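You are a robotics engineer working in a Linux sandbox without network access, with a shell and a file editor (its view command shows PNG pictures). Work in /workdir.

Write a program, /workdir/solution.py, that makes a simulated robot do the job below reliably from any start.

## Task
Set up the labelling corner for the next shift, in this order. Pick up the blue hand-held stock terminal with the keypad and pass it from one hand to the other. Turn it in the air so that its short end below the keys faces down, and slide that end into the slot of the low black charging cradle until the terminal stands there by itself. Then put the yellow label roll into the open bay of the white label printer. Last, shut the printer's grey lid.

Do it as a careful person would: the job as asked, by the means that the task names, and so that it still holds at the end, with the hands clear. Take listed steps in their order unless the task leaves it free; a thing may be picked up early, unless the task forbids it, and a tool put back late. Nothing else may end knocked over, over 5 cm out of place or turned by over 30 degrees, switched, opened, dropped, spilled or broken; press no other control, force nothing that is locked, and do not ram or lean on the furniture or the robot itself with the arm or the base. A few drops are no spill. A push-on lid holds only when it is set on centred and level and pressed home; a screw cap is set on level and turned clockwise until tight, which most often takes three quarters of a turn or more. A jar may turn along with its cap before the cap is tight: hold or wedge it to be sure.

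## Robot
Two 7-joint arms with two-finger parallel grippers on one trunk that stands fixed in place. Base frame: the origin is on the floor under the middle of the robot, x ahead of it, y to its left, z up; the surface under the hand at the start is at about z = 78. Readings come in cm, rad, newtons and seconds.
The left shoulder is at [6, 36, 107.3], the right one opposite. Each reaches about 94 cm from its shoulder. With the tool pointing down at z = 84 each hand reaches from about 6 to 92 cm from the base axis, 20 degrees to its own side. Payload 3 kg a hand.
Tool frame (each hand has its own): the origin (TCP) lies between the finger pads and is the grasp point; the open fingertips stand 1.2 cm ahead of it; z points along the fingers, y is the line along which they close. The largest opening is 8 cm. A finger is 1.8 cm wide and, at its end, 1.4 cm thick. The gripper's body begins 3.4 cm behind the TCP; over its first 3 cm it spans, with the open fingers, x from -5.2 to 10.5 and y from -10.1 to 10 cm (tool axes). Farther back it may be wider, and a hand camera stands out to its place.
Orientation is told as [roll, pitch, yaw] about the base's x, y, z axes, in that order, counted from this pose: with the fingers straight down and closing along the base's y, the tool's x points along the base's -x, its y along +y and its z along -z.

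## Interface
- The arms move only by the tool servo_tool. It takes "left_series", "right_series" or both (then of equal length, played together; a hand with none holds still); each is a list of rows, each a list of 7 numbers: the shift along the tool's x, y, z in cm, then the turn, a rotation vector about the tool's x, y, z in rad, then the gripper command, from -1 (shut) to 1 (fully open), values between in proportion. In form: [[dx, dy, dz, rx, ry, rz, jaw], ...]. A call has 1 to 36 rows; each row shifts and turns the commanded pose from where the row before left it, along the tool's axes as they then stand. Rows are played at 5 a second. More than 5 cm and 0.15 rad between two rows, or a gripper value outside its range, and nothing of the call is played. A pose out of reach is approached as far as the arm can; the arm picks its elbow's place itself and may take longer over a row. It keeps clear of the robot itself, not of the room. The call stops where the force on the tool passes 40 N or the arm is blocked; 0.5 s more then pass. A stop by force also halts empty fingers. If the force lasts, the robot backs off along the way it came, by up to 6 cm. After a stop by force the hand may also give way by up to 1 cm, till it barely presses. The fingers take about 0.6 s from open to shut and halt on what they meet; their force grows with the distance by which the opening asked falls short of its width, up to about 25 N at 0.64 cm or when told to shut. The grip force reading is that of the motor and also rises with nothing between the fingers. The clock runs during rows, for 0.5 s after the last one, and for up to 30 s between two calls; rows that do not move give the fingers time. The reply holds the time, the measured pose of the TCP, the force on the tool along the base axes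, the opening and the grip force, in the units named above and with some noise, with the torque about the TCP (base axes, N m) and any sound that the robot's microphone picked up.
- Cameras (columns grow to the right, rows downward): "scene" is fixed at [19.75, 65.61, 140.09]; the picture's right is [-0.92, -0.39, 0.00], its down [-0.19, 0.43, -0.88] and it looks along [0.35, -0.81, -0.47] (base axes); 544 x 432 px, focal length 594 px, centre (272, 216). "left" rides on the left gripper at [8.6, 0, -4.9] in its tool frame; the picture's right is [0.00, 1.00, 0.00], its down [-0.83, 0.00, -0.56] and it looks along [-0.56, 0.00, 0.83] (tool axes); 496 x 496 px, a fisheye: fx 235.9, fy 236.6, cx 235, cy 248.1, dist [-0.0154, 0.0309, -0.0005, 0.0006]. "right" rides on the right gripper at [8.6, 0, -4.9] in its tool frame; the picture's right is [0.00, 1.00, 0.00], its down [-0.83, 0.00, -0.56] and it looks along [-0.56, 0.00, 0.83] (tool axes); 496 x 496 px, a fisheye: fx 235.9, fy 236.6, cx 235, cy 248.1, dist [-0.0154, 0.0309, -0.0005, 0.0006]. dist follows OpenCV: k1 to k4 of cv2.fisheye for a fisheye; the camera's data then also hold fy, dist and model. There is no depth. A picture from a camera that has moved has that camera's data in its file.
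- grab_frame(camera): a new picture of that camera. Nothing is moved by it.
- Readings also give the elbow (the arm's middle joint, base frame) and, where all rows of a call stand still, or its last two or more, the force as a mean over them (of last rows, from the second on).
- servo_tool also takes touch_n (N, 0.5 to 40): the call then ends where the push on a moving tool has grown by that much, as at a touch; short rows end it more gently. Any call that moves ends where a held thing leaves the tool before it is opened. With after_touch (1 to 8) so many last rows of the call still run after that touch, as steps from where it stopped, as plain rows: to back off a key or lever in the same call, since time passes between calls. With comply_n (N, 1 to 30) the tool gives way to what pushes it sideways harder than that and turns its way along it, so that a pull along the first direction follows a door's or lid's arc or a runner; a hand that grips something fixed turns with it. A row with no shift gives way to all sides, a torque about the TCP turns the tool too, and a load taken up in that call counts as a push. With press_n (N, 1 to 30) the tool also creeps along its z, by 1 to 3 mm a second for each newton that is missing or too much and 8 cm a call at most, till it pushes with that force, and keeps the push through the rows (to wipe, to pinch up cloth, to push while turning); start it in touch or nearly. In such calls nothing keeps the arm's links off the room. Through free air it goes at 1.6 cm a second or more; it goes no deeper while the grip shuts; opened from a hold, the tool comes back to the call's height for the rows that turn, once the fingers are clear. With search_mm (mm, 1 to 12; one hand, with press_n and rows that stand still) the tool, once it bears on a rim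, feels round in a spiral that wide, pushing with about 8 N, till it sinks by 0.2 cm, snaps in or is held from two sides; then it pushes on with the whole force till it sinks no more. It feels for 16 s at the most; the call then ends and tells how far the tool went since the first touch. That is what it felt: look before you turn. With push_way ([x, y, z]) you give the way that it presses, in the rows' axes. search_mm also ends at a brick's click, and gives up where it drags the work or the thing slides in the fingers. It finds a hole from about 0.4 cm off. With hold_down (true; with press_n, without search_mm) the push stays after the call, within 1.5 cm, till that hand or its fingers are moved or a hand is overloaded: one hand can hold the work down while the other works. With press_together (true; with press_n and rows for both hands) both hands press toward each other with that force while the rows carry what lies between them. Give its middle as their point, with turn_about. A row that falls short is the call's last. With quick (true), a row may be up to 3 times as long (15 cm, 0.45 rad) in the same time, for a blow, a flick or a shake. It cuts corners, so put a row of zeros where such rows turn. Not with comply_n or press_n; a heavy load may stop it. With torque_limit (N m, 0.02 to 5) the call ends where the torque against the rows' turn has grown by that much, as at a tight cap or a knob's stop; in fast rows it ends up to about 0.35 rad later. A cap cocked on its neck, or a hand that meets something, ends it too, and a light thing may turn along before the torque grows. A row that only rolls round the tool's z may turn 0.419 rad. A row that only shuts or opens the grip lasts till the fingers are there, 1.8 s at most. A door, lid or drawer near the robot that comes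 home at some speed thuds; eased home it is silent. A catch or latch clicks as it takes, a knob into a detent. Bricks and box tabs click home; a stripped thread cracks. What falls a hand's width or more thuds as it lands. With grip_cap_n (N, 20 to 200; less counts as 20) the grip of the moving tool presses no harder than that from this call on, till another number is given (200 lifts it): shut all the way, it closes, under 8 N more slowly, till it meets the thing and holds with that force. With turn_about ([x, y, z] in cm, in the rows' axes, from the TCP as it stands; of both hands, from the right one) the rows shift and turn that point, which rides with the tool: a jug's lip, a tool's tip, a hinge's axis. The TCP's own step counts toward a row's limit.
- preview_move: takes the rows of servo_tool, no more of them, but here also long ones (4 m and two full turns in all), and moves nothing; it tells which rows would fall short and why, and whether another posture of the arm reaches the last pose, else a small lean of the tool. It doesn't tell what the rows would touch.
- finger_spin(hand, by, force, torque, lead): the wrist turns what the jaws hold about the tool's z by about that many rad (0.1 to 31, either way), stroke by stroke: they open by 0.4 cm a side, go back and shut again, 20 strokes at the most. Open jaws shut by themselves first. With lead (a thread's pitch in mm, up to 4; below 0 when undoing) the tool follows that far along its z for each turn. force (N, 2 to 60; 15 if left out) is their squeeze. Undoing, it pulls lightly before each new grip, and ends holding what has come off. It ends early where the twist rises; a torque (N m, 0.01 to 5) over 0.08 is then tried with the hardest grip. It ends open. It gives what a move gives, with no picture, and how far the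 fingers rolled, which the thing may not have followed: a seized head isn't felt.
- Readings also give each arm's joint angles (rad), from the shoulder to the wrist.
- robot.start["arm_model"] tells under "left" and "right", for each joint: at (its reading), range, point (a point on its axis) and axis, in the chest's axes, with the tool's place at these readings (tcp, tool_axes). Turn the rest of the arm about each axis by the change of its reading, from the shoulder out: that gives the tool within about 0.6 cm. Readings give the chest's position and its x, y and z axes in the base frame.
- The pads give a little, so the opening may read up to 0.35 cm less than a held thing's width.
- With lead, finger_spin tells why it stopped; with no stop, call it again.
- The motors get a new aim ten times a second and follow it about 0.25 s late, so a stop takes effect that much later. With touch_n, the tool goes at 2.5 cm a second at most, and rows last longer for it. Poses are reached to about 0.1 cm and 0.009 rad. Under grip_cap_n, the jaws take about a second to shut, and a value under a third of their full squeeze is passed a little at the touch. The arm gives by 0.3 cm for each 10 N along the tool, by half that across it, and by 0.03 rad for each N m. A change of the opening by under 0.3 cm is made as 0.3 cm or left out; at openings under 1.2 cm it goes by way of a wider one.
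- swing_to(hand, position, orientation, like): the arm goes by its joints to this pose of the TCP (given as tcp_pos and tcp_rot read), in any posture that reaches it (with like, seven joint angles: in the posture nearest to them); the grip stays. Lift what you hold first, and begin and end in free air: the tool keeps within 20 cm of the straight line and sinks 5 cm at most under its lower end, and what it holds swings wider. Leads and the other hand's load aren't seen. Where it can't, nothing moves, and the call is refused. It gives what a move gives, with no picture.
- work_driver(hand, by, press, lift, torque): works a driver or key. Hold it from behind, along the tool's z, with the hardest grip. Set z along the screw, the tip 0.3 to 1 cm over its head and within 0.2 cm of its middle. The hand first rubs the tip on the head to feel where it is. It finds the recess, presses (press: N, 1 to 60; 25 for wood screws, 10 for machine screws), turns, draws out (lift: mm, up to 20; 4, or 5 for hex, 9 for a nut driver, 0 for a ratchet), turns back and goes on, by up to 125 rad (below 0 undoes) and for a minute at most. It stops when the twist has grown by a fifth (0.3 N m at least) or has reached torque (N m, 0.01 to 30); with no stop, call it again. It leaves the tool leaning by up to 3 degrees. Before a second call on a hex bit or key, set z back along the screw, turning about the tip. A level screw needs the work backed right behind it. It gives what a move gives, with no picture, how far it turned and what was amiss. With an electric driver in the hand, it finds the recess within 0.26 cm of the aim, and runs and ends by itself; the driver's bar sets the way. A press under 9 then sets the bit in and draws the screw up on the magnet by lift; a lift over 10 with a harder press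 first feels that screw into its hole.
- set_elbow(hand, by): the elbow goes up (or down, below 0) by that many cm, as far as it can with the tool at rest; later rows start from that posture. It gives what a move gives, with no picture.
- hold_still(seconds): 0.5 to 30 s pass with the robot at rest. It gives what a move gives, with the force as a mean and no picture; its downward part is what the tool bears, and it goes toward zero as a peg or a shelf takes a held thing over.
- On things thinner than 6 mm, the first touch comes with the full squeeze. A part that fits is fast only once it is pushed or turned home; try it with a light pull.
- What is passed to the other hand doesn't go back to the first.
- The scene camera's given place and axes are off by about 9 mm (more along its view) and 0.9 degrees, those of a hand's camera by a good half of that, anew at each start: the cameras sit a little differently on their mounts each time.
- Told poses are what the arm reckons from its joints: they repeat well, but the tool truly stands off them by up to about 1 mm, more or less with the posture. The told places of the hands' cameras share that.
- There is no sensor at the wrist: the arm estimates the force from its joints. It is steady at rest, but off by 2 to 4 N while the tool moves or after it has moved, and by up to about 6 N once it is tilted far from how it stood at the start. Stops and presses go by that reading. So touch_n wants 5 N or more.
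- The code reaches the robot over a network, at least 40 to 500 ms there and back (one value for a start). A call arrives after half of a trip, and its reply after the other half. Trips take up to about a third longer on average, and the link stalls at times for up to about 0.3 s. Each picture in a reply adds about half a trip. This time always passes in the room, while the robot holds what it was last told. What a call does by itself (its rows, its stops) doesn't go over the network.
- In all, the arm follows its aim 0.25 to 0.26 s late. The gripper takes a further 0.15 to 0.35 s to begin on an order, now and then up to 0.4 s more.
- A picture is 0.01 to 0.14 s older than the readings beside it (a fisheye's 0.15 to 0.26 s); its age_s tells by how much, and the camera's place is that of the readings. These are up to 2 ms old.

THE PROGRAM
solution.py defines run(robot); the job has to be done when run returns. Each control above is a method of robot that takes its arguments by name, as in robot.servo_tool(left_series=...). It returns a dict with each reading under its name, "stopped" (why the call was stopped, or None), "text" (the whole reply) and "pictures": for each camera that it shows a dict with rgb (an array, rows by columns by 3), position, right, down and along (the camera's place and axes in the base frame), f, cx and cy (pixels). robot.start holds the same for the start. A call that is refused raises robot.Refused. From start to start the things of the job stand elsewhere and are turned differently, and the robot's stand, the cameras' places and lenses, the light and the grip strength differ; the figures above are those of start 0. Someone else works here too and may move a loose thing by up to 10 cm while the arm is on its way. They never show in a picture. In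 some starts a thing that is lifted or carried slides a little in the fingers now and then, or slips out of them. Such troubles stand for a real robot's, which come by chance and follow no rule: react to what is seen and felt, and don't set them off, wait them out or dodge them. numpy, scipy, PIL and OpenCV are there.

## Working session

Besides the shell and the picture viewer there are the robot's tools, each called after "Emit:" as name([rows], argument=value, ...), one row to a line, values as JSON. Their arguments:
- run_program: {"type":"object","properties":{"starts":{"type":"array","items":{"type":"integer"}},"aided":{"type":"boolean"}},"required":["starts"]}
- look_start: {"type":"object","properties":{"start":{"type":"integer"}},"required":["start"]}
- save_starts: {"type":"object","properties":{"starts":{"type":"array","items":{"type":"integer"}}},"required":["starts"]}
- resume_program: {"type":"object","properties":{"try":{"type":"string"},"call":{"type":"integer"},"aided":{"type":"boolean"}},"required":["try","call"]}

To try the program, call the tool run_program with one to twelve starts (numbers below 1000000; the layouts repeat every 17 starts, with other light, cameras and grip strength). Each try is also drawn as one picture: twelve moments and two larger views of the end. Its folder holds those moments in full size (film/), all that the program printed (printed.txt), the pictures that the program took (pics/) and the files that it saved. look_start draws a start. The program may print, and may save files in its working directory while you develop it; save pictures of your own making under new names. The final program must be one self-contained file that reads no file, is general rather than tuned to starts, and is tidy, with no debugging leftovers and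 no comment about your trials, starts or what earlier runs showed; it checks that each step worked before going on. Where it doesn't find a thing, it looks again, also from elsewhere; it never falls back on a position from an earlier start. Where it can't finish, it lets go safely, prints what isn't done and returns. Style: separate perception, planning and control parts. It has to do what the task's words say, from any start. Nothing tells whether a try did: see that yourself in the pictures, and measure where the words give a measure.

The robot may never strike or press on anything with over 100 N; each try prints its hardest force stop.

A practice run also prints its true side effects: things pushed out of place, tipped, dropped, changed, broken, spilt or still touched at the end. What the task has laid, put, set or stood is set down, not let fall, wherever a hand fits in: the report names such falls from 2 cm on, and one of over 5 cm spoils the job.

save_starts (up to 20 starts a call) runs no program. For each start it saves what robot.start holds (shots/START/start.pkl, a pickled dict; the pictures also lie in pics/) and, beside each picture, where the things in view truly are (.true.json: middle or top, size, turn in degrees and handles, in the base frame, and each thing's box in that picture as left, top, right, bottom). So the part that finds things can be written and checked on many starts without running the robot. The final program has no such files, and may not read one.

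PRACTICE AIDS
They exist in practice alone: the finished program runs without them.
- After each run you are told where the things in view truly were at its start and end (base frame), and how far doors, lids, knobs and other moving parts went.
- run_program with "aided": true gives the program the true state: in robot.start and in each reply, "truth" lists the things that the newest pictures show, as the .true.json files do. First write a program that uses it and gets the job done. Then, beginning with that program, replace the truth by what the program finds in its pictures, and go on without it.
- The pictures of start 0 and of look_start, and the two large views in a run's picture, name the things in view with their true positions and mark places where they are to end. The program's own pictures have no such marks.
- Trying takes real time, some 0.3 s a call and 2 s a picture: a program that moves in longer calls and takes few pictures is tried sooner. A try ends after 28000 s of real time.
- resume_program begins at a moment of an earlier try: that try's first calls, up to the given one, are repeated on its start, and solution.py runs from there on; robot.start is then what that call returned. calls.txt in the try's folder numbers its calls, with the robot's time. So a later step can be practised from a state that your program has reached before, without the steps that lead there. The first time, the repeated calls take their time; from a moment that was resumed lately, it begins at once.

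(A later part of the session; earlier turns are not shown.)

Emit:
run_program(starts=[2009,2010,2011,2012,2013,2014,2015,2016])

```text
start 2009: the program ran to its end; ended at 313 s after 215 calls; force stops 0; side effects: none; picture: runs/036_start2009/film.png
truly, at the start (base frame, cm): stock terminal middle [44.8, 3.0, 79.2], turned -90.0 degrees; charging cradle well top [75.0, 15.0, 79.8], turned -90.0 degrees; label roll middle [36.3, -12.1, 81.1], turned -34.0 degrees; printer roll bay top [69.7, -1.0, 79.4], turned -90.0 degrees; printer lid middle [76.3, -1.0, 92.9], turned to 100.0 degrees (shut 0.0, open 100.0); price checker middle [71.0, -25.0, 88.0], turned -90.0 degrees; price checker power key middle [67.2, -22.2, 81.2], slid to -0.0 (shut 0.0, open 0.2); price checker clear key middle [67.2, -27.8, 81.2], slid to -0.0 (shut 0.0, open 0.2); print key middle [60.2, -5.0, 87.0], slid to -0.0 (shut 0.0, open 0.2); rubber stamp middle [45.0, -30.0, 81.9], turned -90.0 degrees; dome cap middle [57.0, -49.3, 86.1], turned 88.0 degrees; kids wash bottle middle [60.2, -53.9, 90.8], turned -87.0 degrees; kids wash bottle middle [64.5, -49.5, 86.1], turned 88.0 degrees; dome cap middle [67.7, -53.5, 91.1], turned -87.0 degrees; printer power key middle [60.2, 3.0, 87.0], slid to -0.0 (shut 0.0, open 0.2); label printer middle [64.5, -1.0, 82.9], turned -90.0 degrees
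truly, at the end (base frame, cm): stock terminal middle [75.0, 15.1, 87.6], turned -89.0 degrees; charging cradle well top [75.0, 15.0, 79.8], turned -90.0 degrees; printer lid middle [69.7, -1.0, 87.4], turned to -0.0 degrees (shut 0.0, open 100.0); kids wash bottle middle [60.2, -53.9, 90.8], turned -87.0 degrees; dome cap middle [57.0, -49.3, 86.1], turned 88.0 degrees; rubber stamp middle [45.0, -30.0, 81.9], turned -90.0 degrees; kids wash bottle middle [59.9, -64.7, 91.4], turned -100.0 degrees; dome cap middle [67.7, -53.5, 91.1], turned -87.0 degrees; kids wash bottle middle [62.6, -58.5, 86.3], turned -84.0 degrees; kids wash bottle middle [64.5, -49.5, 86.1], turned 88.0 degrees; kids wash bottle middle [61.7, -51.1, 81.2], turned -100.0 degrees; dome cap middle [58.2, -59.2, 81.5], turned -102.0 degrees; slotted basket middle [62.8, -62.5, 88.5], turned -90.0 degrees; dome cap middle [66.9, -66.7, 93.3], turned -100.0 degrees; kids wash bottle middle [59.6, -68.0, 86.1], turned 104.0 degrees; dome cap middle [70.0, -57.7, 85.6], turned -84.0 degrees
truly, parts that move: printer lid turns from 0 (shut) to 100 (open) degrees: 100 at the start, -0 to 100 on the way, -0 at the end; price checker power key slides from 0 (shut) to 2 (open) mm: -0 at the start, -0 to -0 on the way, -0 at the end; price checker clear key slides from 0 (shut) to 2 (open) mm: -0 at the start, -0 to -0 on the way, -0 at the end; print key slides from 0 (shut) to 2 (open) mm: -0 at the start, -0 to -0 on the way, -0 at the end; printer power key slides from 0 (shut) to 2 (open) mm: -0 at the start, -0 to -0 on the way, -0 at the end; terminal one key slides from 0 (shut) to 2 (open) mm: -0 at the start, -0 to -0 on the way, -0 at the end; terminal four key slides from 0 (shut) to 2 (open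) mm: -0 at the start, -0 to -0 on the way, -0 at the end; terminal seven key slides from 0 (shut) to 2 (open) mm: -0 at the start, -0 to -0 on the way, -0 at the end
Setback: the terminal slipped out of the right hand; trying again.
Setback: the terminal slipped out of the left hand; trying again.
Setback: the terminal slipped out of the left hand; trying again.
Done: the terminal stands in its cradle, the roll is in the printer and the lid is shut.

start 2010: the program ran to its end; ended at 220 s after 131 calls; force stops 0; side effects: none; picture: runs/036_start2010/film.png
truly, at the start (base frame, cm): stock terminal middle [44.8, 3.0, 79.2], turned -90.0 degrees; charging cradle well top [75.0, 15.0, 79.8], turned -90.0 degrees; label roll middle [28.6, -30.9, 81.1], turned 17.0 degrees; printer roll bay top [69.7, -1.0, 79.4], turned -90.0 degrees; printer lid middle [76.3, -1.0, 92.9], turned to 100.0 degrees (shut 0.0, open 100.0); print key middle [60.2, -5.0, 87.0], slid to -0.0 (shut 0.0, open 0.2); price checker middle [71.0, -25.0, 88.0], turned -90.0 degrees; rubber stamp middle [45.0, -30.0, 81.9], turned -90.0 degrees; printer power key middle [60.2, 3.0, 87.0], slid to -0.0 (shut 0.0, open 0.2); price checker power key middle [67.2, -22.2, 81.2], slid to -0.0 (shut 0.0, open 0.2); price checker clear key middle [67.2, -27.8, 81.2], slid to -0.0 (shut 0.0, open 0.2); label printer middle [64.5, -1.0, 82.9], turned -90.0 degrees; terminal three key middle [45.6, 1.2, 80.4], slid to -0.0 (shut 0.0, open 0.2); terminal six key middle [44.1, 1.2, 80.4], slid to -0.0 (shut 0.0, open 0.2); terminal nine key middle [42.6, 1.2, 80.4], slid to -0.0 (shut 0.0, open 0.2); terminal two key middle [45.6, 3.0, 80.4], slid to -0.0 (shut 0.0, open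 0.2)
truly, at the end (base frame, cm): stock terminal middle [75.0, 14.9, 87.6], turned -90.0 degrees; charging cradle well top [75.0, 15.0, 79.8], turned -90.0 degrees; label roll middle [70.5, -0.8, 82.5], turned 35.0 degrees; printer lid middle [69.7, -1.0, 87.4], turned to -0.0 degrees (shut 0.0, open 100.0); kids wash bottle middle [60.2, -53.9, 90.8], turned -87.0 degrees; dome cap middle [57.0, -49.3, 86.1], turned 88.0 degrees; rubber stamp middle [45.0, -30.0, 81.9], turned -90.0 degrees; kids wash bottle middle [59.9, -64.7, 91.4], turned -100.0 degrees; dome cap middle [67.7, -53.5, 91.1], turned -87.0 degrees; kids wash bottle middle [62.6, -58.5, 86.3], turned -84.0 degrees; kids wash bottle middle [64.5, -49.5, 86.1], turned 88.0 degrees; kids wash bottle middle [61.7, -51.1, 81.2], turned -100.0 degrees; dome cap middle [58.2, -59.2, 81.5], turned -102.0 degrees; slotted basket middle [62.8, -62.5, 88.5], turned -90.0 degrees; dome cap middle [66.9, -66.7, 93.3], turned -100.0 degrees; dome cap middle [70.0, -57.7, 85.6], turned -84.0 degrees
truly, parts that move: printer lid turns from 0 (shut) to 100 (open) degrees: 100 at the start, -0 to 100 on the way, -0 at the end; print key slides from 0 (shut) to 2 (open) mm: -0 at the start, -0 to -0 on the way, -0 at the end; printer power key slides from 0 (shut) to 2 (open) mm: -0 at the start, -0 to -0 on the way, -0 at the end; price checker power key slides from 0 (shut) to 2 (open) mm: -0 at the start, -0 to -0 on the way, -0 at the end; price checker clear key slides from 0 (shut) to 2 (open) mm: -0 at the start, -0 to -0 on the way, -0 at the end; terminal three key slides from 0 (shut) to 2 (open) mm: -0 at the start, -0 to -0 on the way, -0 at the end; terminal six key slides from 0 (shut) to 2 (open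) mm: -0 at the start, -0 to -0 on the way, -0 at the end; terminal nine key slides from 0 (shut) to 2 (open) mm: -0 at the start, -0 to -0 on the way, -0 at the end
Done: the terminal stands in its cradle, the roll is in the printer and the lid is shut.

start 2011: the program ran to its end; ended at 214 s after 129 calls; force stops 0; side effects: none; picture: runs/036_start2011/film.png
truly, at the start (base frame, cm): stock terminal middle [44.8, 3.0, 79.2], turned -90.0 degrees; charging cradle well top [75.0, 15.0, 79.8], turned -90.0 degrees; label roll middle [29.4, 4.6, 81.1], turned 9.0 degrees; printer roll bay top [69.7, -1.0, 79.4], turned -90.0 degrees; printer lid middle [76.3, -1.0, 92.9], turned to 100.0 degrees (shut 0.0, open 100.0); price checker middle [71.0, -25.0, 88.0], turned -90.0 degrees; printer power key middle [60.2, 3.0, 87.0], slid to -0.0 (shut 0.0, open 0.2); print key middle [60.2, -5.0, 87.0], slid to -0.0 (shut 0.0, open 0.2); price checker power key middle [67.2, -22.2, 81.2], slid to -0.0 (shut 0.0, open 0.2); price checker clear key middle [67.2, -27.8, 81.2], slid to -0.0 (shut 0.0, open 0.2); terminal one key middle [45.6, 4.8, 80.4], slid to -0.0 (shut 0.0, open 0.2); terminal four key middle [44.1, 4.8, 80.4], slid to -0.0 (shut 0.0, open 0.2); terminal seven key middle [42.6, 4.8, 80.4], slid to -0.0 (shut 0.0, open 0.2); charging cradle middle [75.0, 15.0, 81.8], turned -90.0 degrees; terminal two key middle [45.6, 3.0, 80.4], slid to -0.0 (shut 0.0, open 0.2); terminal clear key middle [41.1, 4.8, 80.4], slid to -0.0 (shut 0.0, open 0.2)
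truly, at the end (base frame, cm): stock terminal middle [74.8, 15.0, 87.6], turned -90.0 degrees; charging cradle well top [75.0, 15.0, 79.8], turned -90.0 degrees; label roll middle [69.2, -1.0, 82.5], turned 9.0 degrees; printer lid middle [69.7, -1.0, 87.4], turned to -0.0 degrees (shut 0.0, open 100.0); kids wash bottle middle [60.2, -53.9, 90.8], turned -87.0 degrees; dome cap middle [57.0, -49.3, 86.1], turned 88.0 degrees; rubber stamp middle [45.0, -30.0, 81.9], turned -90.0 degrees; kids wash bottle middle [59.9, -64.7, 91.4], turned -100.0 degrees; dome cap middle [67.7, -53.5, 91.1], turned -87.0 degrees; kids wash bottle middle [62.6, -58.5, 86.3], turned -84.0 degrees; kids wash bottle middle [64.5, -49.5, 86.1], turned 88.0 degrees; kids wash bottle middle [61.7, -51.1, 81.2], turned -100.0 degrees; dome cap middle [58.2, -59.2, 81.5], turned -102.0 degrees; slotted basket middle [62.8, -62.5, 88.5], turned -90.0 degrees; dome cap middle [66.9, -66.7, 93.3], turned -100.0 degrees; dome cap middle [70.0, -57.7, 85.6], turned -84.0 degrees
truly, parts that move: printer lid turns from 0 (shut) to 100 (open) degrees: 100 at the start, -0 to 100 on the way, -0 at the end; printer power key slides from 0 (shut) to 2 (open) mm: -0 at the start, -0 to -0 on the way, -0 at the end; print key slides from 0 (shut) to 2 (open) mm: -0 at the start, -0 to -0 on the way, -0 at the end; price checker power key slides from 0 (shut) to 2 (open) mm: -0 at the start, -0 to -0 on the way, -0 at the end; price checker clear key slides from 0 (shut) to 2 (open) mm: -0 at the start, -0 to -0 on the way, -0 at the end; terminal one key slides from 0 (shut) to 2 (open) mm: -0 at the start, -0 to -0 on the way, -0 at the end; terminal four key slides from 0 (shut) to 2 (open) mm: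 -0 at the start, -0 to -0 on the way, -0 at the end; terminal seven key slides from 0 (shut) to 2 (open) mm: -0 at the start, -0 to -0 on the way, -0 at the end
Done: the terminal stands in its cradle, the roll is in the printer and the lid is shut.

start 2012: the program ran to its end; ended at 289 s after 184 calls; force stops 1, the hardest at 40 N; side effects: none; picture: runs/036_start2012/film.png
truly, at the start (base frame, cm): stock terminal middle [44.8, 3.0, 79.2], turned -90.0 degrees; charging cradle well top [75.0, 15.0, 79.8], turned -90.0 degrees; label roll middle [25.4, -5.3, 81.1], turned -97.0 degrees; printer roll bay top [69.7, -1.0, 79.4], turned -90.0 degrees; printer lid middle [76.3, -1.0, 92.9], turned to 100.0 degrees (shut 0.0, open 100.0); printer power key middle [60.2, 3.0, 87.0], slid to -0.0 (shut 0.0, open 0.2); print key middle [60.2, -5.0, 87.0], slid to -0.0 (shut 0.0, open 0.2); price checker middle [71.0, -25.0, 88.0], turned -90.0 degrees; rubber stamp middle [45.0, -30.0, 81.9], turned -90.0 degrees; price checker power key middle [67.2, -22.2, 81.2], slid to -0.0 (shut 0.0, open 0.2); price checker clear key middle [67.2, -27.8, 81.2], slid to -0.0 (shut 0.0, open 0.2); terminal one key middle [45.6, 4.8, 80.4], slid to -0.0 (shut 0.0, open 0.2); terminal four key middle [44.1, 4.8, 80.4], slid to -0.0 (shut 0.0, open 0.2); terminal two key middle [45.6, 3.0, 80.4], slid to -0.0 (shut 0.0, open 0.2); terminal seven key middle [42.6, 4.8, 80.4], slid to -0.0 (shut 0.0, open 0.2); terminal five key middle [44.1, 3.0, 80.4], slid to -0.0 (shut 0.0, open 0.2)
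truly, at the end (base frame, cm): stock terminal middle [75.1, 14.9, 87.6], turned -90.0 degrees; charging cradle well top [75.0, 15.0, 79.8], turned -90.0 degrees; label roll middle [69.0, -1.1, 82.5], turned -97.0 degrees; printer lid middle [69.7, -1.0, 87.4], turned to -0.0 degrees (shut 0.0, open 100.0); kids wash bottle middle [60.2, -53.9, 90.8], turned -87.0 degrees; dome cap middle [57.0, -49.3, 86.1], turned 88.0 degrees; rubber stamp middle [45.0, -30.0, 81.9], turned -90.0 degrees; kids wash bottle middle [59.9, -64.7, 91.4], turned -100.0 degrees; dome cap middle [67.7, -53.5, 91.1], turned -87.0 degrees; kids wash bottle middle [62.6, -58.5, 86.3], turned -84.0 degrees; kids wash bottle middle [64.5, -49.5, 86.1], turned 88.0 degrees; kids wash bottle middle [61.7, -51.1, 81.2], turned -100.0 degrees; dome cap middle [58.2, -59.2, 81.5], turned -102.0 degrees; slotted basket middle [62.8, -62.5, 88.5], turned -90.0 degrees; dome cap middle [66.9, -66.7, 93.3], turned -100.0 degrees; kids wash bottle middle [59.6, -68.0, 86.1], turned 104.0 degrees
truly, parts that move: printer lid turns from 0 (shut) to 100 (open) degrees: 100 at the start, -0 to 100 on the way, -0 at the end; printer power key slides from 0 (shut) to 2 (open) mm: -0 at the start, -0 to -0 on the way, -0 at the end; print key slides from 0 (shut) to 2 (open) mm: -0 at the start, -0 to -0 on the way, -0 at the end; price checker power key slides from 0 (shut) to 2 (open) mm: -0 at the start, -0 to -0 on the way, -0 at the end; price checker clear key slides from 0 (shut) to 2 (open) mm: -0 at the start, -0 to -0 on the way, -0 at the end; terminal one key slides from 0 (shut) to 2 (open) mm: -0 at the start, -0 to -0 on the way, -0 at the end; terminal four key slides from 0 (shut) to 2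 (open) mm: -0 at the start, -0 to -0 on the way, -0 at the end; terminal two key slides from 0 (shut) to 2 (open) mm: -0 at the start, -0 to -0 on the way, -0 at the end
Setback: the terminal slipped out of the right hand; trying again.
Setback: the terminal slipped out of the right hand; trying again.
Done: the terminal stands in its cradle, the roll is in the printer and the lid is shut.

start 2013: the program ran to its end; ended at 239 s after 130 calls; force stops 0; side effects: none; picture: runs/036_start2013/film.png
truly, at the start (base frame, cm): stock terminal middle [49.7, 3.0, 79.2], turned -90.0 degrees; charging cradle well top [80.0, 15.0, 79.8], turned -90.0 degrees; label roll middle [44.6, -10.3, 81.1], turned -57.0 degrees; printer roll bay top [74.8, -1.0, 79.4], turned -90.0 degrees; printer lid middle [81.3, -1.0, 92.9], turned to 100.0 degrees (shut 0.0, open 100.0); kids wash bottle middle [65.2, -53.9, 90.8], turned -87.0 degrees; price checker middle [76.0, -25.0, 88.0], turned -90.0 degrees; printer power key middle [65.2, 3.0, 87.0], slid to -0.0 (shut 0.0, open 0.2); dome cap middle [62.0, -49.3, 86.1], turned 88.0 degrees; dome cap middle [72.7, -53.5, 91.1], turned -87.0 degrees; kids wash bottle middle [69.5, -49.5, 86.1], turned 88.0 degrees; rubber stamp middle [50.0, -30.0, 81.9], turned -90.0 degrees; price checker clear key middle [72.2, -27.8, 81.2], slid to -0.0 (shut 0.0, open 0.2); price checker power key middle [72.2, -22.2, 81.2], slid to -0.0 (shut 0.0, open 0.2); terminal one key middle [50.6, 4.8, 80.4], slid to -0.0 (shut 0.0, open 0.2); terminal four key middle [49.1, 4.8, 80.4], slid to -0.0 (shut 0.0, open 0.2)
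truly, at the end (base frame, cm): stock terminal middle [80.2, 14.9, 87.6], turned -90.0 degrees; label roll middle [74.3, -1.0, 82.5], turned -57.0 degrees; printer lid middle [74.7, -1.0, 87.4], turned to -0.0 degrees (shut 0.0, open 100.0); kids wash bottle middle [65.2, -53.9, 90.8], turned -87.0 degrees; dome cap middle [62.0, -49.3, 86.1], turned 88.0 degrees; rubber stamp middle [50.0, -30.0, 81.9], turned -90.0 degrees; kids wash bottle middle [65.0, -64.7, 91.4], turned -100.0 degrees; kids wash bottle middle [67.6, -58.5, 86.3], turned -84.0 degrees; dome cap middle [72.7, -53.5, 91.1], turned -87.0 degrees; kids wash bottle middle [66.7, -51.1, 81.2], turned -100.0 degrees; kids wash bottle middle [69.5, -49.5, 86.1], turned 88.0 degrees; dome cap middle [63.2, -59.1, 81.5], turned -102.0 degrees; slotted basket middle [67.8, -62.5, 88.5], turned -90.0 degrees; kids wash bottle middle [64.6, -67.9, 86.1], turned 104.0 degrees; dome cap middle [71.9, -66.6, 93.3], turned -100.0 degrees
truly, parts that move: printer lid turns from 0 (shut) to 100 (open) degrees: 100 at the start, -0 to 100 on the way, -0 at the end; printer power key slides from 0 (shut) to 2 (open) mm: -0 at the start, -0 to -0 on the way, -0 at the end; price checker clear key slides from 0 (shut) to 2 (open) mm: -0 at the start, -0 to -0 on the way, -0 at the end; price checker power key slides from 0 (shut) to 2 (open) mm: -0 at the start, -0 to -0 on the way, -0 at the end; terminal one key slides from 0 (shut) to 2 (open) mm: -0 at the start, -0 to -0 on the way, -0 at the end; terminal four key slides from 0 (shut) to 2 (open) mm: -0 at the start, -0 to -0 on the way, -0 at the end; terminal seven key slides from 0 (shut) to 2 (open) mm: -0 at the start, -0 to -0 on the way, -0 at the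 end; terminal clear key slides from 0 (shut) to 2 (open) mm: -0 at the start, -0 to -0 on the way, -0 at the end
Done: the terminal stands in its cradle, the roll is in the printer and the lid is shut.

start 2014: the program ran to its end; ended at 237 s after 129 calls; force stops 1, the hardest at 40 N; side effects: none; picture: runs/036_start2014/film.png
truly, at the start (base frame, cm): stock terminal middle [44.7, -2.0, 79.2], turned -90.0 degrees; charging cradle well top [75.0, 10.0, 79.8], turned -90.0 degrees; label roll middle [24.5, -24.2, 81.1], turned 129.0 degrees; printer roll bay top [69.8, -6.0, 79.4], turned -90.0 degrees; printer lid middle [76.3, -6.0, 92.9], turned to 100.0 degrees (shut 0.0, open 100.0); price checker middle [71.0, -30.0, 88.0], turned -90.0 degrees; print key middle [60.2, -10.0, 87.0], slid to -0.0 (shut 0.0, open 0.2); rubber stamp middle [45.0, -35.0, 81.9], turned -90.0 degrees; price checker power key middle [67.2, -27.2, 81.2], slid to -0.0 (shut 0.0, open 0.2); price checker clear key middle [67.2, -32.8, 81.2], slid to -0.0 (shut 0.0, open 0.2); dome cap middle [57.0, -54.3, 86.1], turned 88.0 degrees; kids wash bottle middle [60.2, -58.9, 90.8], turned -87.0 degrees; printer power key middle [60.2, -2.0, 87.0], slid to -0.0 (shut 0.0, open 0.2); dome cap middle [67.7, -58.5, 91.1], turned -87.0 degrees; kids wash bottle middle [64.5, -54.5, 86.1], turned 88.0 degrees; label printer middle [64.5, -6.0, 82.9], turned -90.0 degrees
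truly, at the end (base frame, cm): stock terminal middle [75.1, 9.9, 87.5], turned -91.0 degrees; charging cradle well top [75.0, 10.0, 79.8], turned -90.0 degrees; label roll middle [69.8, -5.7, 82.5], turned 106.0 degrees; printer lid middle [69.7, -6.0, 87.4], turned to -0.0 degrees (shut 0.0, open 100.0); kids wash bottle middle [60.2, -58.9, 90.8], turned -87.0 degrees; rubber stamp middle [45.0, -35.0, 81.9], turned -90.0 degrees; dome cap middle [57.0, -54.3, 86.1], turned 88.0 degrees; dome cap middle [67.7, -58.5, 91.1], turned -87.0 degrees; kids wash bottle middle [60.0, -69.7, 91.4], turned -100.0 degrees; kids wash bottle middle [64.5, -54.5, 86.1], turned 88.0 degrees; kids wash bottle middle [62.6, -63.5, 86.3], turned -84.0 degrees; kids wash bottle middle [61.7, -56.1, 81.2], turned -100.0 degrees; dome cap middle [58.2, -64.1, 81.5], turned -102.0 degrees; slotted basket middle [62.8, -67.5, 88.5], turned -90.0 degrees; price checker clear key middle [67.2, -32.8, 81.2], slid to -0.0 (shut 0.0, open 0.2); price checker middle [71.0, -30.0, 88.0], turned -90.0 degrees
truly, parts that move: printer lid turns from 0 (shut) to 100 (open) degrees: 100 at the start, 0 to 100 on the way, -0 at the end; print key slides from 0 (shut) to 2 (open) mm: -0 at the start, -0 to -0 on the way, -0 at the end; price checker power key slides from 0 (shut) to 2 (open) mm: -0 at the start, -0 to -0 on the way, -0 at the end; price checker clear key slides from 0 (shut) to 2 (open) mm: -0 at the start, -0 to -0 on the way, -0 at the end; printer power key slides from 0 (shut) to 2 (open) mm: -0 at the start, -0 to -0 on the way, -0 at the end; terminal one key slides from 0 (shut) to 2 (open) mm: -0 at the start, -0 to -0 on the way, -0 at the end; terminal four key slides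 from 0 (shut) to 2 (open) mm: -0 at the start, -0 to -0 on the way, -0 at the end; terminal seven key slides from 0 (shut) to 2 (open) mm: -0 at the start, -0 to -0 on the way, -0 at the end
Done: the terminal stands in its cradle, the roll is in the printer and the lid is shut.

start 2015: the program ran to its end; ended at 205 s after 131 calls; force stops 0; side effects: none; picture: runs/036_start2015/film.png
truly, at the start (base frame, cm): stock terminal middle [44.8, 3.0, 79.2], turned -90.0 degrees; charging cradle well top [75.0, 15.0, 79.8], turned -90.0 degrees; label roll middle [46.4, -15.8, 81.1], turned 124.0 degrees; printer roll bay top [69.7, -1.0, 79.4], turned -90.0 degrees; printer lid middle [76.3, -1.0, 92.9], turned to 100.0 degrees (shut 0.0, open 100.0); printer power key middle [60.2, 3.0, 87.0], slid to -0.0 (shut 0.0, open 0.2); price checker middle [71.0, -25.0, 88.0], turned -90.0 degrees; print key middle [60.2, -5.0, 87.0], slid to -0.0 (shut 0.0, open 0.2); terminal one key middle [45.6, 4.8, 80.4], slid to -0.0 (shut 0.0, open 0.2); terminal four key middle [44.1, 4.8, 80.4], slid to -0.0 (shut 0.0, open 0.2); rubber stamp middle [45.0, -30.0, 81.9], turned -90.0 degrees; terminal two key middle [45.6, 3.0, 80.4], slid to -0.0 (shut 0.0, open 0.2); terminal seven key middle [42.6, 4.8, 80.4], slid to -0.0 (shut 0.0, open 0.2); price checker power key middle [67.2, -22.2, 81.2], slid to -0.0 (shut 0.0, open 0.2); terminal five key middle [44.1, 3.0, 80.4], slid to -0.0 (shut 0.0, open 0.2); price checker clear key middle [67.2, -27.8, 81.2], slid to -0.0 (shut 0.0, open 0.2)
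truly, at the end (base frame, cm): stock terminal middle [75.0, 14.9, 87.5], turned -90.0 degrees; charging cradle well top [75.0, 15.0, 79.8], turned -90.0 degrees; label roll middle [69.4, -1.1, 82.5], turned 102.0 degrees; printer lid middle [69.7, -1.0, 87.4], turned to -0.0 degrees (shut 0.0, open 100.0); kids wash bottle middle [60.2, -53.9, 90.8], turned -87.0 degrees; dome cap middle [57.0, -49.3, 86.1], turned 88.0 degrees; rubber stamp middle [45.0, -30.0, 81.9], turned -90.0 degrees; kids wash bottle middle [59.9, -64.7, 91.4], turned -100.0 degrees; dome cap middle [67.7, -53.5, 91.1], turned -87.0 degrees; kids wash bottle middle [62.6, -58.5, 86.3], turned -84.0 degrees; kids wash bottle middle [64.5, -49.5, 86.1], turned 88.0 degrees; kids wash bottle middle [61.7, -51.1, 81.2], turned -100.0 degrees; dome cap middle [58.2, -59.2, 81.5], turned -102.0 degrees; slotted basket middle [62.8, -62.5, 88.5], turned -90.0 degrees; dome cap middle [66.9, -66.7, 93.3], turned -100.0 degrees; dome cap middle [70.0, -57.7, 85.6], turned -84.0 degrees
truly, parts that move: printer lid turns from 0 (shut) to 100 (open) degrees: 100 at the start, -0 to 100 on the way, -0 at the end; printer power key slides from 0 (shut) to 2 (open) mm: -0 at the start, -0 to -0 on the way, -0 at the end; print key slides from 0 (shut) to 2 (open) mm: -0 at the start, -0 to -0 on the way, -0 at the end; terminal one key slides from 0 (shut) to 2 (open) mm: -0 at the start, -0 to -0 on the way, -0 at the end; terminal four key slides from 0 (shut) to 2 (open) mm: -0 at the start, -0 to -0 on the way, -0 at the end; terminal two key slides from 0 (shut) to 2 (open) mm: -0 at the start, -0 to -0 on the way, -0 at the end; terminal seven key slides from 0 (shut) to 2 (open) mm: -0 at the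 start, -0 to -0 on the way, -0 at the end; price checker power key slides from 0 (shut) to 2 (open) mm: -0 at the start, -0 to -0 on the way, -0 at the end
Done: the terminal stands in its cradle, the roll is in the printer and the lid is shut.

start 2016: the program ran to its end; ended at 236 s after 129 calls; force stops 0; side effects: none; picture: runs/036_start2016/film.png
truly, at the start (base frame, cm): stock terminal middle [44.8, 3.0, 79.2], turned -90.0 degrees; charging cradle well top [75.0, 15.0, 79.8], turned -90.0 degrees; label roll middle [38.5, -25.2, 81.1], turned 170.0 degrees; printer roll bay top [69.7, -1.0, 79.4], turned -90.0 degrees; printer lid middle [76.3, -1.0, 92.9], turned to 100.0 degrees (shut 0.0, open 100.0); printer power key middle [60.2, 3.0, 87.0], slid to -0.0 (shut 0.0, open 0.2); price checker middle [71.0, -25.0, 88.0], turned -90.0 degrees; print key middle [60.2, -5.0, 87.0], slid to -0.0 (shut 0.0, open 0.2); price checker power key middle [67.2, -22.2, 81.2], slid to -0.0 (shut 0.0, open 0.2); price checker clear key middle [67.2, -27.8, 81.2], slid to -0.0 (shut 0.0, open 0.2); charging cradle middle [75.0, 15.0, 81.8], turned -90.0 degrees; terminal one key middle [45.6, 4.8, 80.4], slid to -0.0 (shut 0.0, open 0.2); terminal four key middle [44.1, 4.8, 80.4], slid to -0.0 (shut 0.0, open 0.2); label printer middle [64.5, -1.0, 82.9], turned -90.0 degrees; terminal two key middle [45.6, 3.0, 80.4], slid to -0.0 (shut 0.0, open 0.2); rubber stamp middle [45.0, -30.0, 81.9], turned -90.0 degrees
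truly, at the end (base frame, cm): stock terminal middle [75.2, 14.9, 87.6], turned -90.0 degrees; label roll middle [69.3, -0.9, 82.5], turned -168.0 degrees; printer lid middle [69.7, -1.0, 87.4], turned to -0.0 degrees (shut 0.0, open 100.0); kids wash bottle middle [60.2, -53.9, 90.8], turned -87.0 degrees; dome cap middle [57.0, -49.3, 86.1], turned 88.0 degrees; rubber stamp middle [45.0, -30.0, 81.9], turned -90.0 degrees; kids wash bottle middle [59.9, -64.7, 91.4], turned -100.0 degrees; dome cap middle [67.7, -53.5, 91.1], turned -87.0 degrees; kids wash bottle middle [62.6, -58.5, 86.3], turned -84.0 degrees; kids wash bottle middle [64.5, -49.5, 86.1], turned 88.0 degrees; kids wash bottle middle [61.7, -51.1, 81.2], turned -100.0 degrees; dome cap middle [58.2, -59.2, 81.5], turned -102.0 degrees; slotted basket middle [62.8, -62.5, 88.5], turned -90.0 degrees; dome cap middle [66.9, -66.7, 93.3], turned -100.0 degrees; dome cap middle [70.0, -57.7, 85.6], turned -84.0 degrees; dome cap middle [66.8, -66.1, 86.9], turned 104.0 degrees
truly, parts that move: printer lid turns from 0 (shut) to 100 (open) degrees: 100 at the start, -0 to 100 on the way, -0 at the end; printer power key slides from 0 (shut) to 2 (open) mm: -0 at the start, -0 to -0 on the way, -0 at the end; print key slides from 0 (shut) to 2 (open) mm: -0 at the start, -0 to -0 on the way, -0 at the end; price checker power key slides from 0 (shut) to 2 (open) mm: -0 at the start, -0 to -0 on the way, -0 at the end; price checker clear key slides from 0 (shut) to 2 (open) mm: -0 at the start, -0 to -0 on the way, -0 at the end; terminal one key slides from 0 (shut) to 2 (open) mm: -0 at the start, -0 to -0 on the way, -0 at the end; terminal four key slides from 0 (shut) to 2 (open) mm: -0 at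 the start, -0 to -0 on the way, -0 at the end; terminal two key slides from 0 (shut) to 2 (open) mm: -0 at the start, -0 to -0 on the way, -0 at the end
Done: the terminal stands in its cradle, the roll is in the printer and the lid is shut.
```

```bash
cd /workdir && cat /tmp/lastpics.py; python /tmp/lastpics.py '036_start2009'; ls runs/036_start2009/pics | tail -14; for d in runs/035_* runs/036_*; do echo "== $d"; cat $d/printed.txt; done; grep -n -i "force" runs/035_start2007/calls.txt runs/036_start2012/calls.txt runs/036_start2014/calls.txt | cut -c1-260 | head -20
```

```text
import sys,glob,cv2,numpy as np
runs=sorted(glob.glob('/workdir/runs/'+sys.argv[1]))
tiles=[]
for r in runs:
    p=sorted(glob.glob(r+'/pics/*_right.png'))[-2:]
    col=[]
    for f in p:
        im=cv2.imread(f)[70:400,80:400]
        im=cv2.resize(im,(250,258)); col.append(im)
    cv2.putText(col[0],r.split('start')[-1],(4,20),0,0.7,(0,255,255),2)
    tiles.append(np.vstack(col))
while len(tiles)%5: tiles.append(np.zeros_like(tiles[0]))
cv2.imwrite('/tmp/last.png',np.vstack([np.hstack(tiles[i:i+5]) for i in range(0,len(tiles),5)]))
199_left.json
199_left.png
205_right.json
205_right.png
208_right.json
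208_right.png
214_right.json
214_right.png
220_right.json
220_right.png
230_right.json
230_right.png
244_right.json
244_right.png
== runs/035_start2000
Done: the terminal stands in its cradle, the roll is in the printer and the lid is shut.
== runs/035_start2001
Done: the terminal stands in its cradle, the roll is in the printer and the lid is shut.
== runs/035_start2002
Done: the terminal stands in its cradle, the roll is in the printer and the lid is shut.
== runs/035_start2003
Done: the terminal stands in its cradle, the roll is in the printer and the lid is shut.
== runs/035_start2004
Setback: the terminal slipped out of the left hand; trying again.
This grip on the terminal won't do; laying it down to take it anew.
Setback: the terminal slipped out of the left hand; trying again.
Done: the terminal stands in its cradle, the roll is in the printer and the lid is shut.
== runs/035_start2005
Done: the terminal stands in its cradle, the roll is in the printer and the lid is shut.
== runs/035_start2006
Done: the terminal stands in its cradle, the roll is in the printer and the lid is shut.
== runs/035_start2007
Done: the terminal stands in its cradle, the roll is in the printer and the lid is shut.
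== runs/035_start2008
Setback: the terminal slipped out of the right hand; trying again.
Done: the terminal stands in its cradle, the roll is in the printer and the lid is shut.
== runs/036_start2009
Setback: the terminal slipped out of the right hand; trying again.
Setback: the terminal slipped out of the left hand; trying again.
Setback: the terminal slipped out of the left hand; trying again.
Done: the terminal stands in its cradle, the roll is in the printer and the lid is shut.
== runs/036_start2010
Done: the terminal stands in its cradle, the roll is in the printer and the lid is shut.
== runs/036_start2011
Done: the terminal stands in its cradle, the roll is in the printer and the lid is shut.
== runs/036_start2012
Setback: the terminal slipped out of the right hand; trying again.
Setback: the terminal slipped out of the right hand; trying again.
Done: the terminal stands in its cradle, the roll is in the printer and the lid is shut.
== runs/036_start2013
Done: the terminal stands in its cradle, the roll is in the printer and the lid is shut.
== runs/036_start2014
Done: the terminal stands in its cradle, the roll is in the printer and the lid is shut.
== runs/036_start2015
Done: the terminal stands in its cradle, the roll is in the printer and the lid is shut.
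== runs/036_start2016
Done: the terminal stands in its cradle, the roll is in the printer and the lid is shut.
```

View /workdir/runs/036_start2009/film.png

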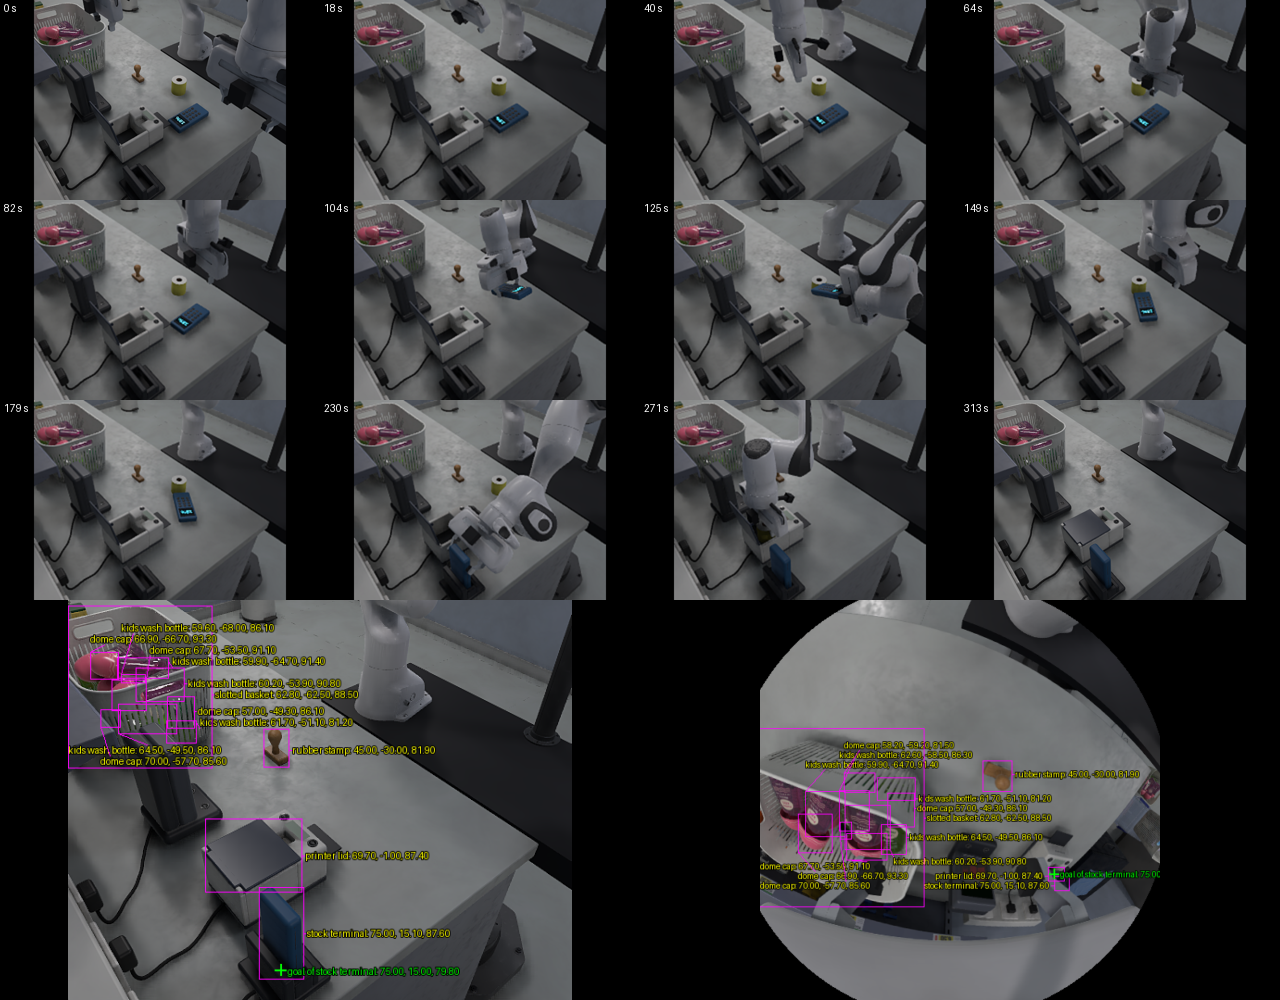

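```bash
cd /workdir && python /tmp/lastpics.py '03[56]_*' && md5sum solution.py && python /tmp/unused.py; awk 'length>120' solution.py | wc -l; grep -n -E "open\(|truth|pickle|imwrite|start [0-9]|trace" solution.py | head
```

```text
5fbedd4e2022df03fdd73d5e3b9774a5  solution.py
unused globals/attrs: ['run']
likely_poses ['score']
0
1205:def way_into_the_open(world, rest):
1626:            shift = way_into_the_open(self.world, rest)
```

View /tmp/last.png

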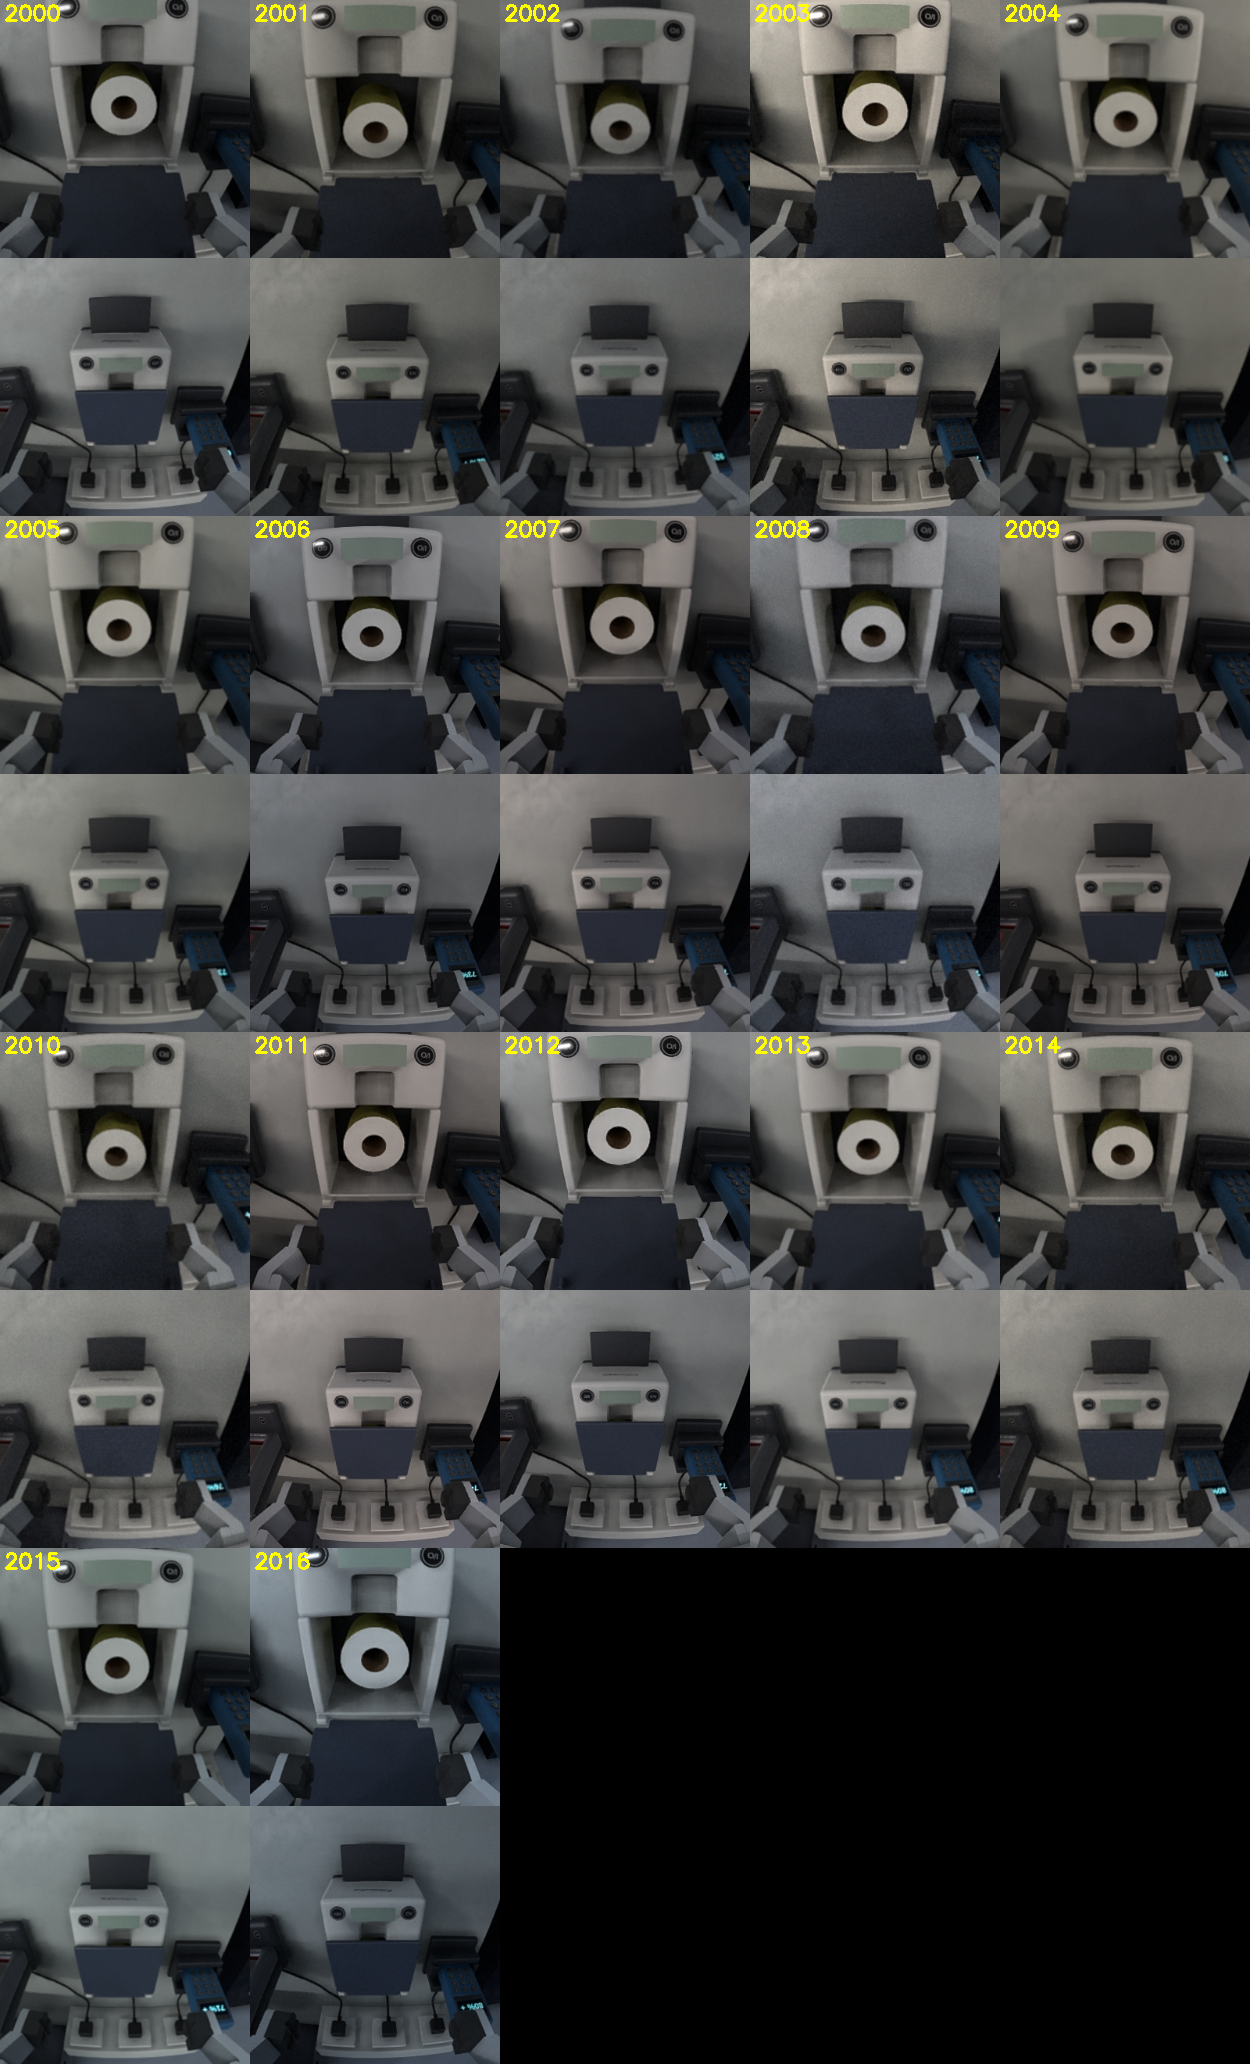

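```bash
cd /workdir && ls runs/036_start2014; head -3 runs/036_start2014/calls.txt | cut -c1-300; for d in runs/035_start2007 runs/036_start2012 runs/036_start2014; do echo "== $d"; grep -n -i -E "stop|touch|block" $d/calls.txt | cut -c1-220 | head -20; echo ...; tail -22 $d/calls.txt | cut -c1-160; done
```

```text
calls.txt
film
film.png
pics
printed.txt
solution.py
1 2.1 s servo_tool
2 4.0 s servo_tool
3 5.4 s hold_still
== runs/035_start2007
...
109 168.1 s servo_tool
110 170.7 s servo_tool
111 171.5 s servo_tool
112 172.6 s hold_still
113 172.8 s grab_frame
114 175.1 s servo_tool
115 175.2 s preview_move
116 177.2 s servo_tool
117 179.7 s servo_tool
118 187.1 s servo_tool
119 188.0 s servo_tool
120 191.0 s servo_tool
121 193.2 s servo_tool
122 195.5 s servo_tool
123 196.7 s servo_tool
124 197.8 s hold_still
125 197.9 s grab_frame
126 199.0 s servo_tool
127 200.0 s servo_tool
128 200.1 s preview_move
129 203.7 s servo_tool
130 203.8 s preview_move
== runs/036_start2012
...
163 251.2 s servo_tool
164 253.9 s servo_tool
165 255.3 s servo_tool
166 256.5 s hold_still
167 256.6 s grab_frame
168 259.0 s servo_tool
169 259.2 s preview_move
170 261.3 s servo_tool
171 263.7 s servo_tool
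172 271.3 s servo_tool
173 272.4 s servo_tool
174 275.7 s servo_tool
175 277.9 s servo_tool
176 280.0 s servo_tool
177 281.4 s servo_tool
178 282.5 s hold_still
179 282.7 s grab_frame
180 283.8 s servo_tool
181 284.7 s servo_tool
182 284.9 s preview_move
183 288.4 s servo_tool
184 288.6 s preview_move
== runs/036_start2014
...
108 194.9 s servo_tool
109 198.3 s servo_tool
110 199.3 s servo_tool
111 200.7 s hold_still
112 201.1 s grab_frame
113 203.6 s servo_tool
114 204.0 s preview_move
115 206.3 s servo_tool
116 209.1 s servo_tool
117 216.8 s servo_tool
118 218.1 s servo_tool
119 221.4 s servo_tool
120 223.9 s servo_tool
121 226.6 s servo_tool
122 228.1 s servo_tool
123 229.4 s hold_still
124 229.8 s grab_frame
125 231.3 s servo_tool
126 232.4 s servo_tool
127 232.8 s preview_move
128 236.1 s servo_tool
129 236.5 s preview_move
```

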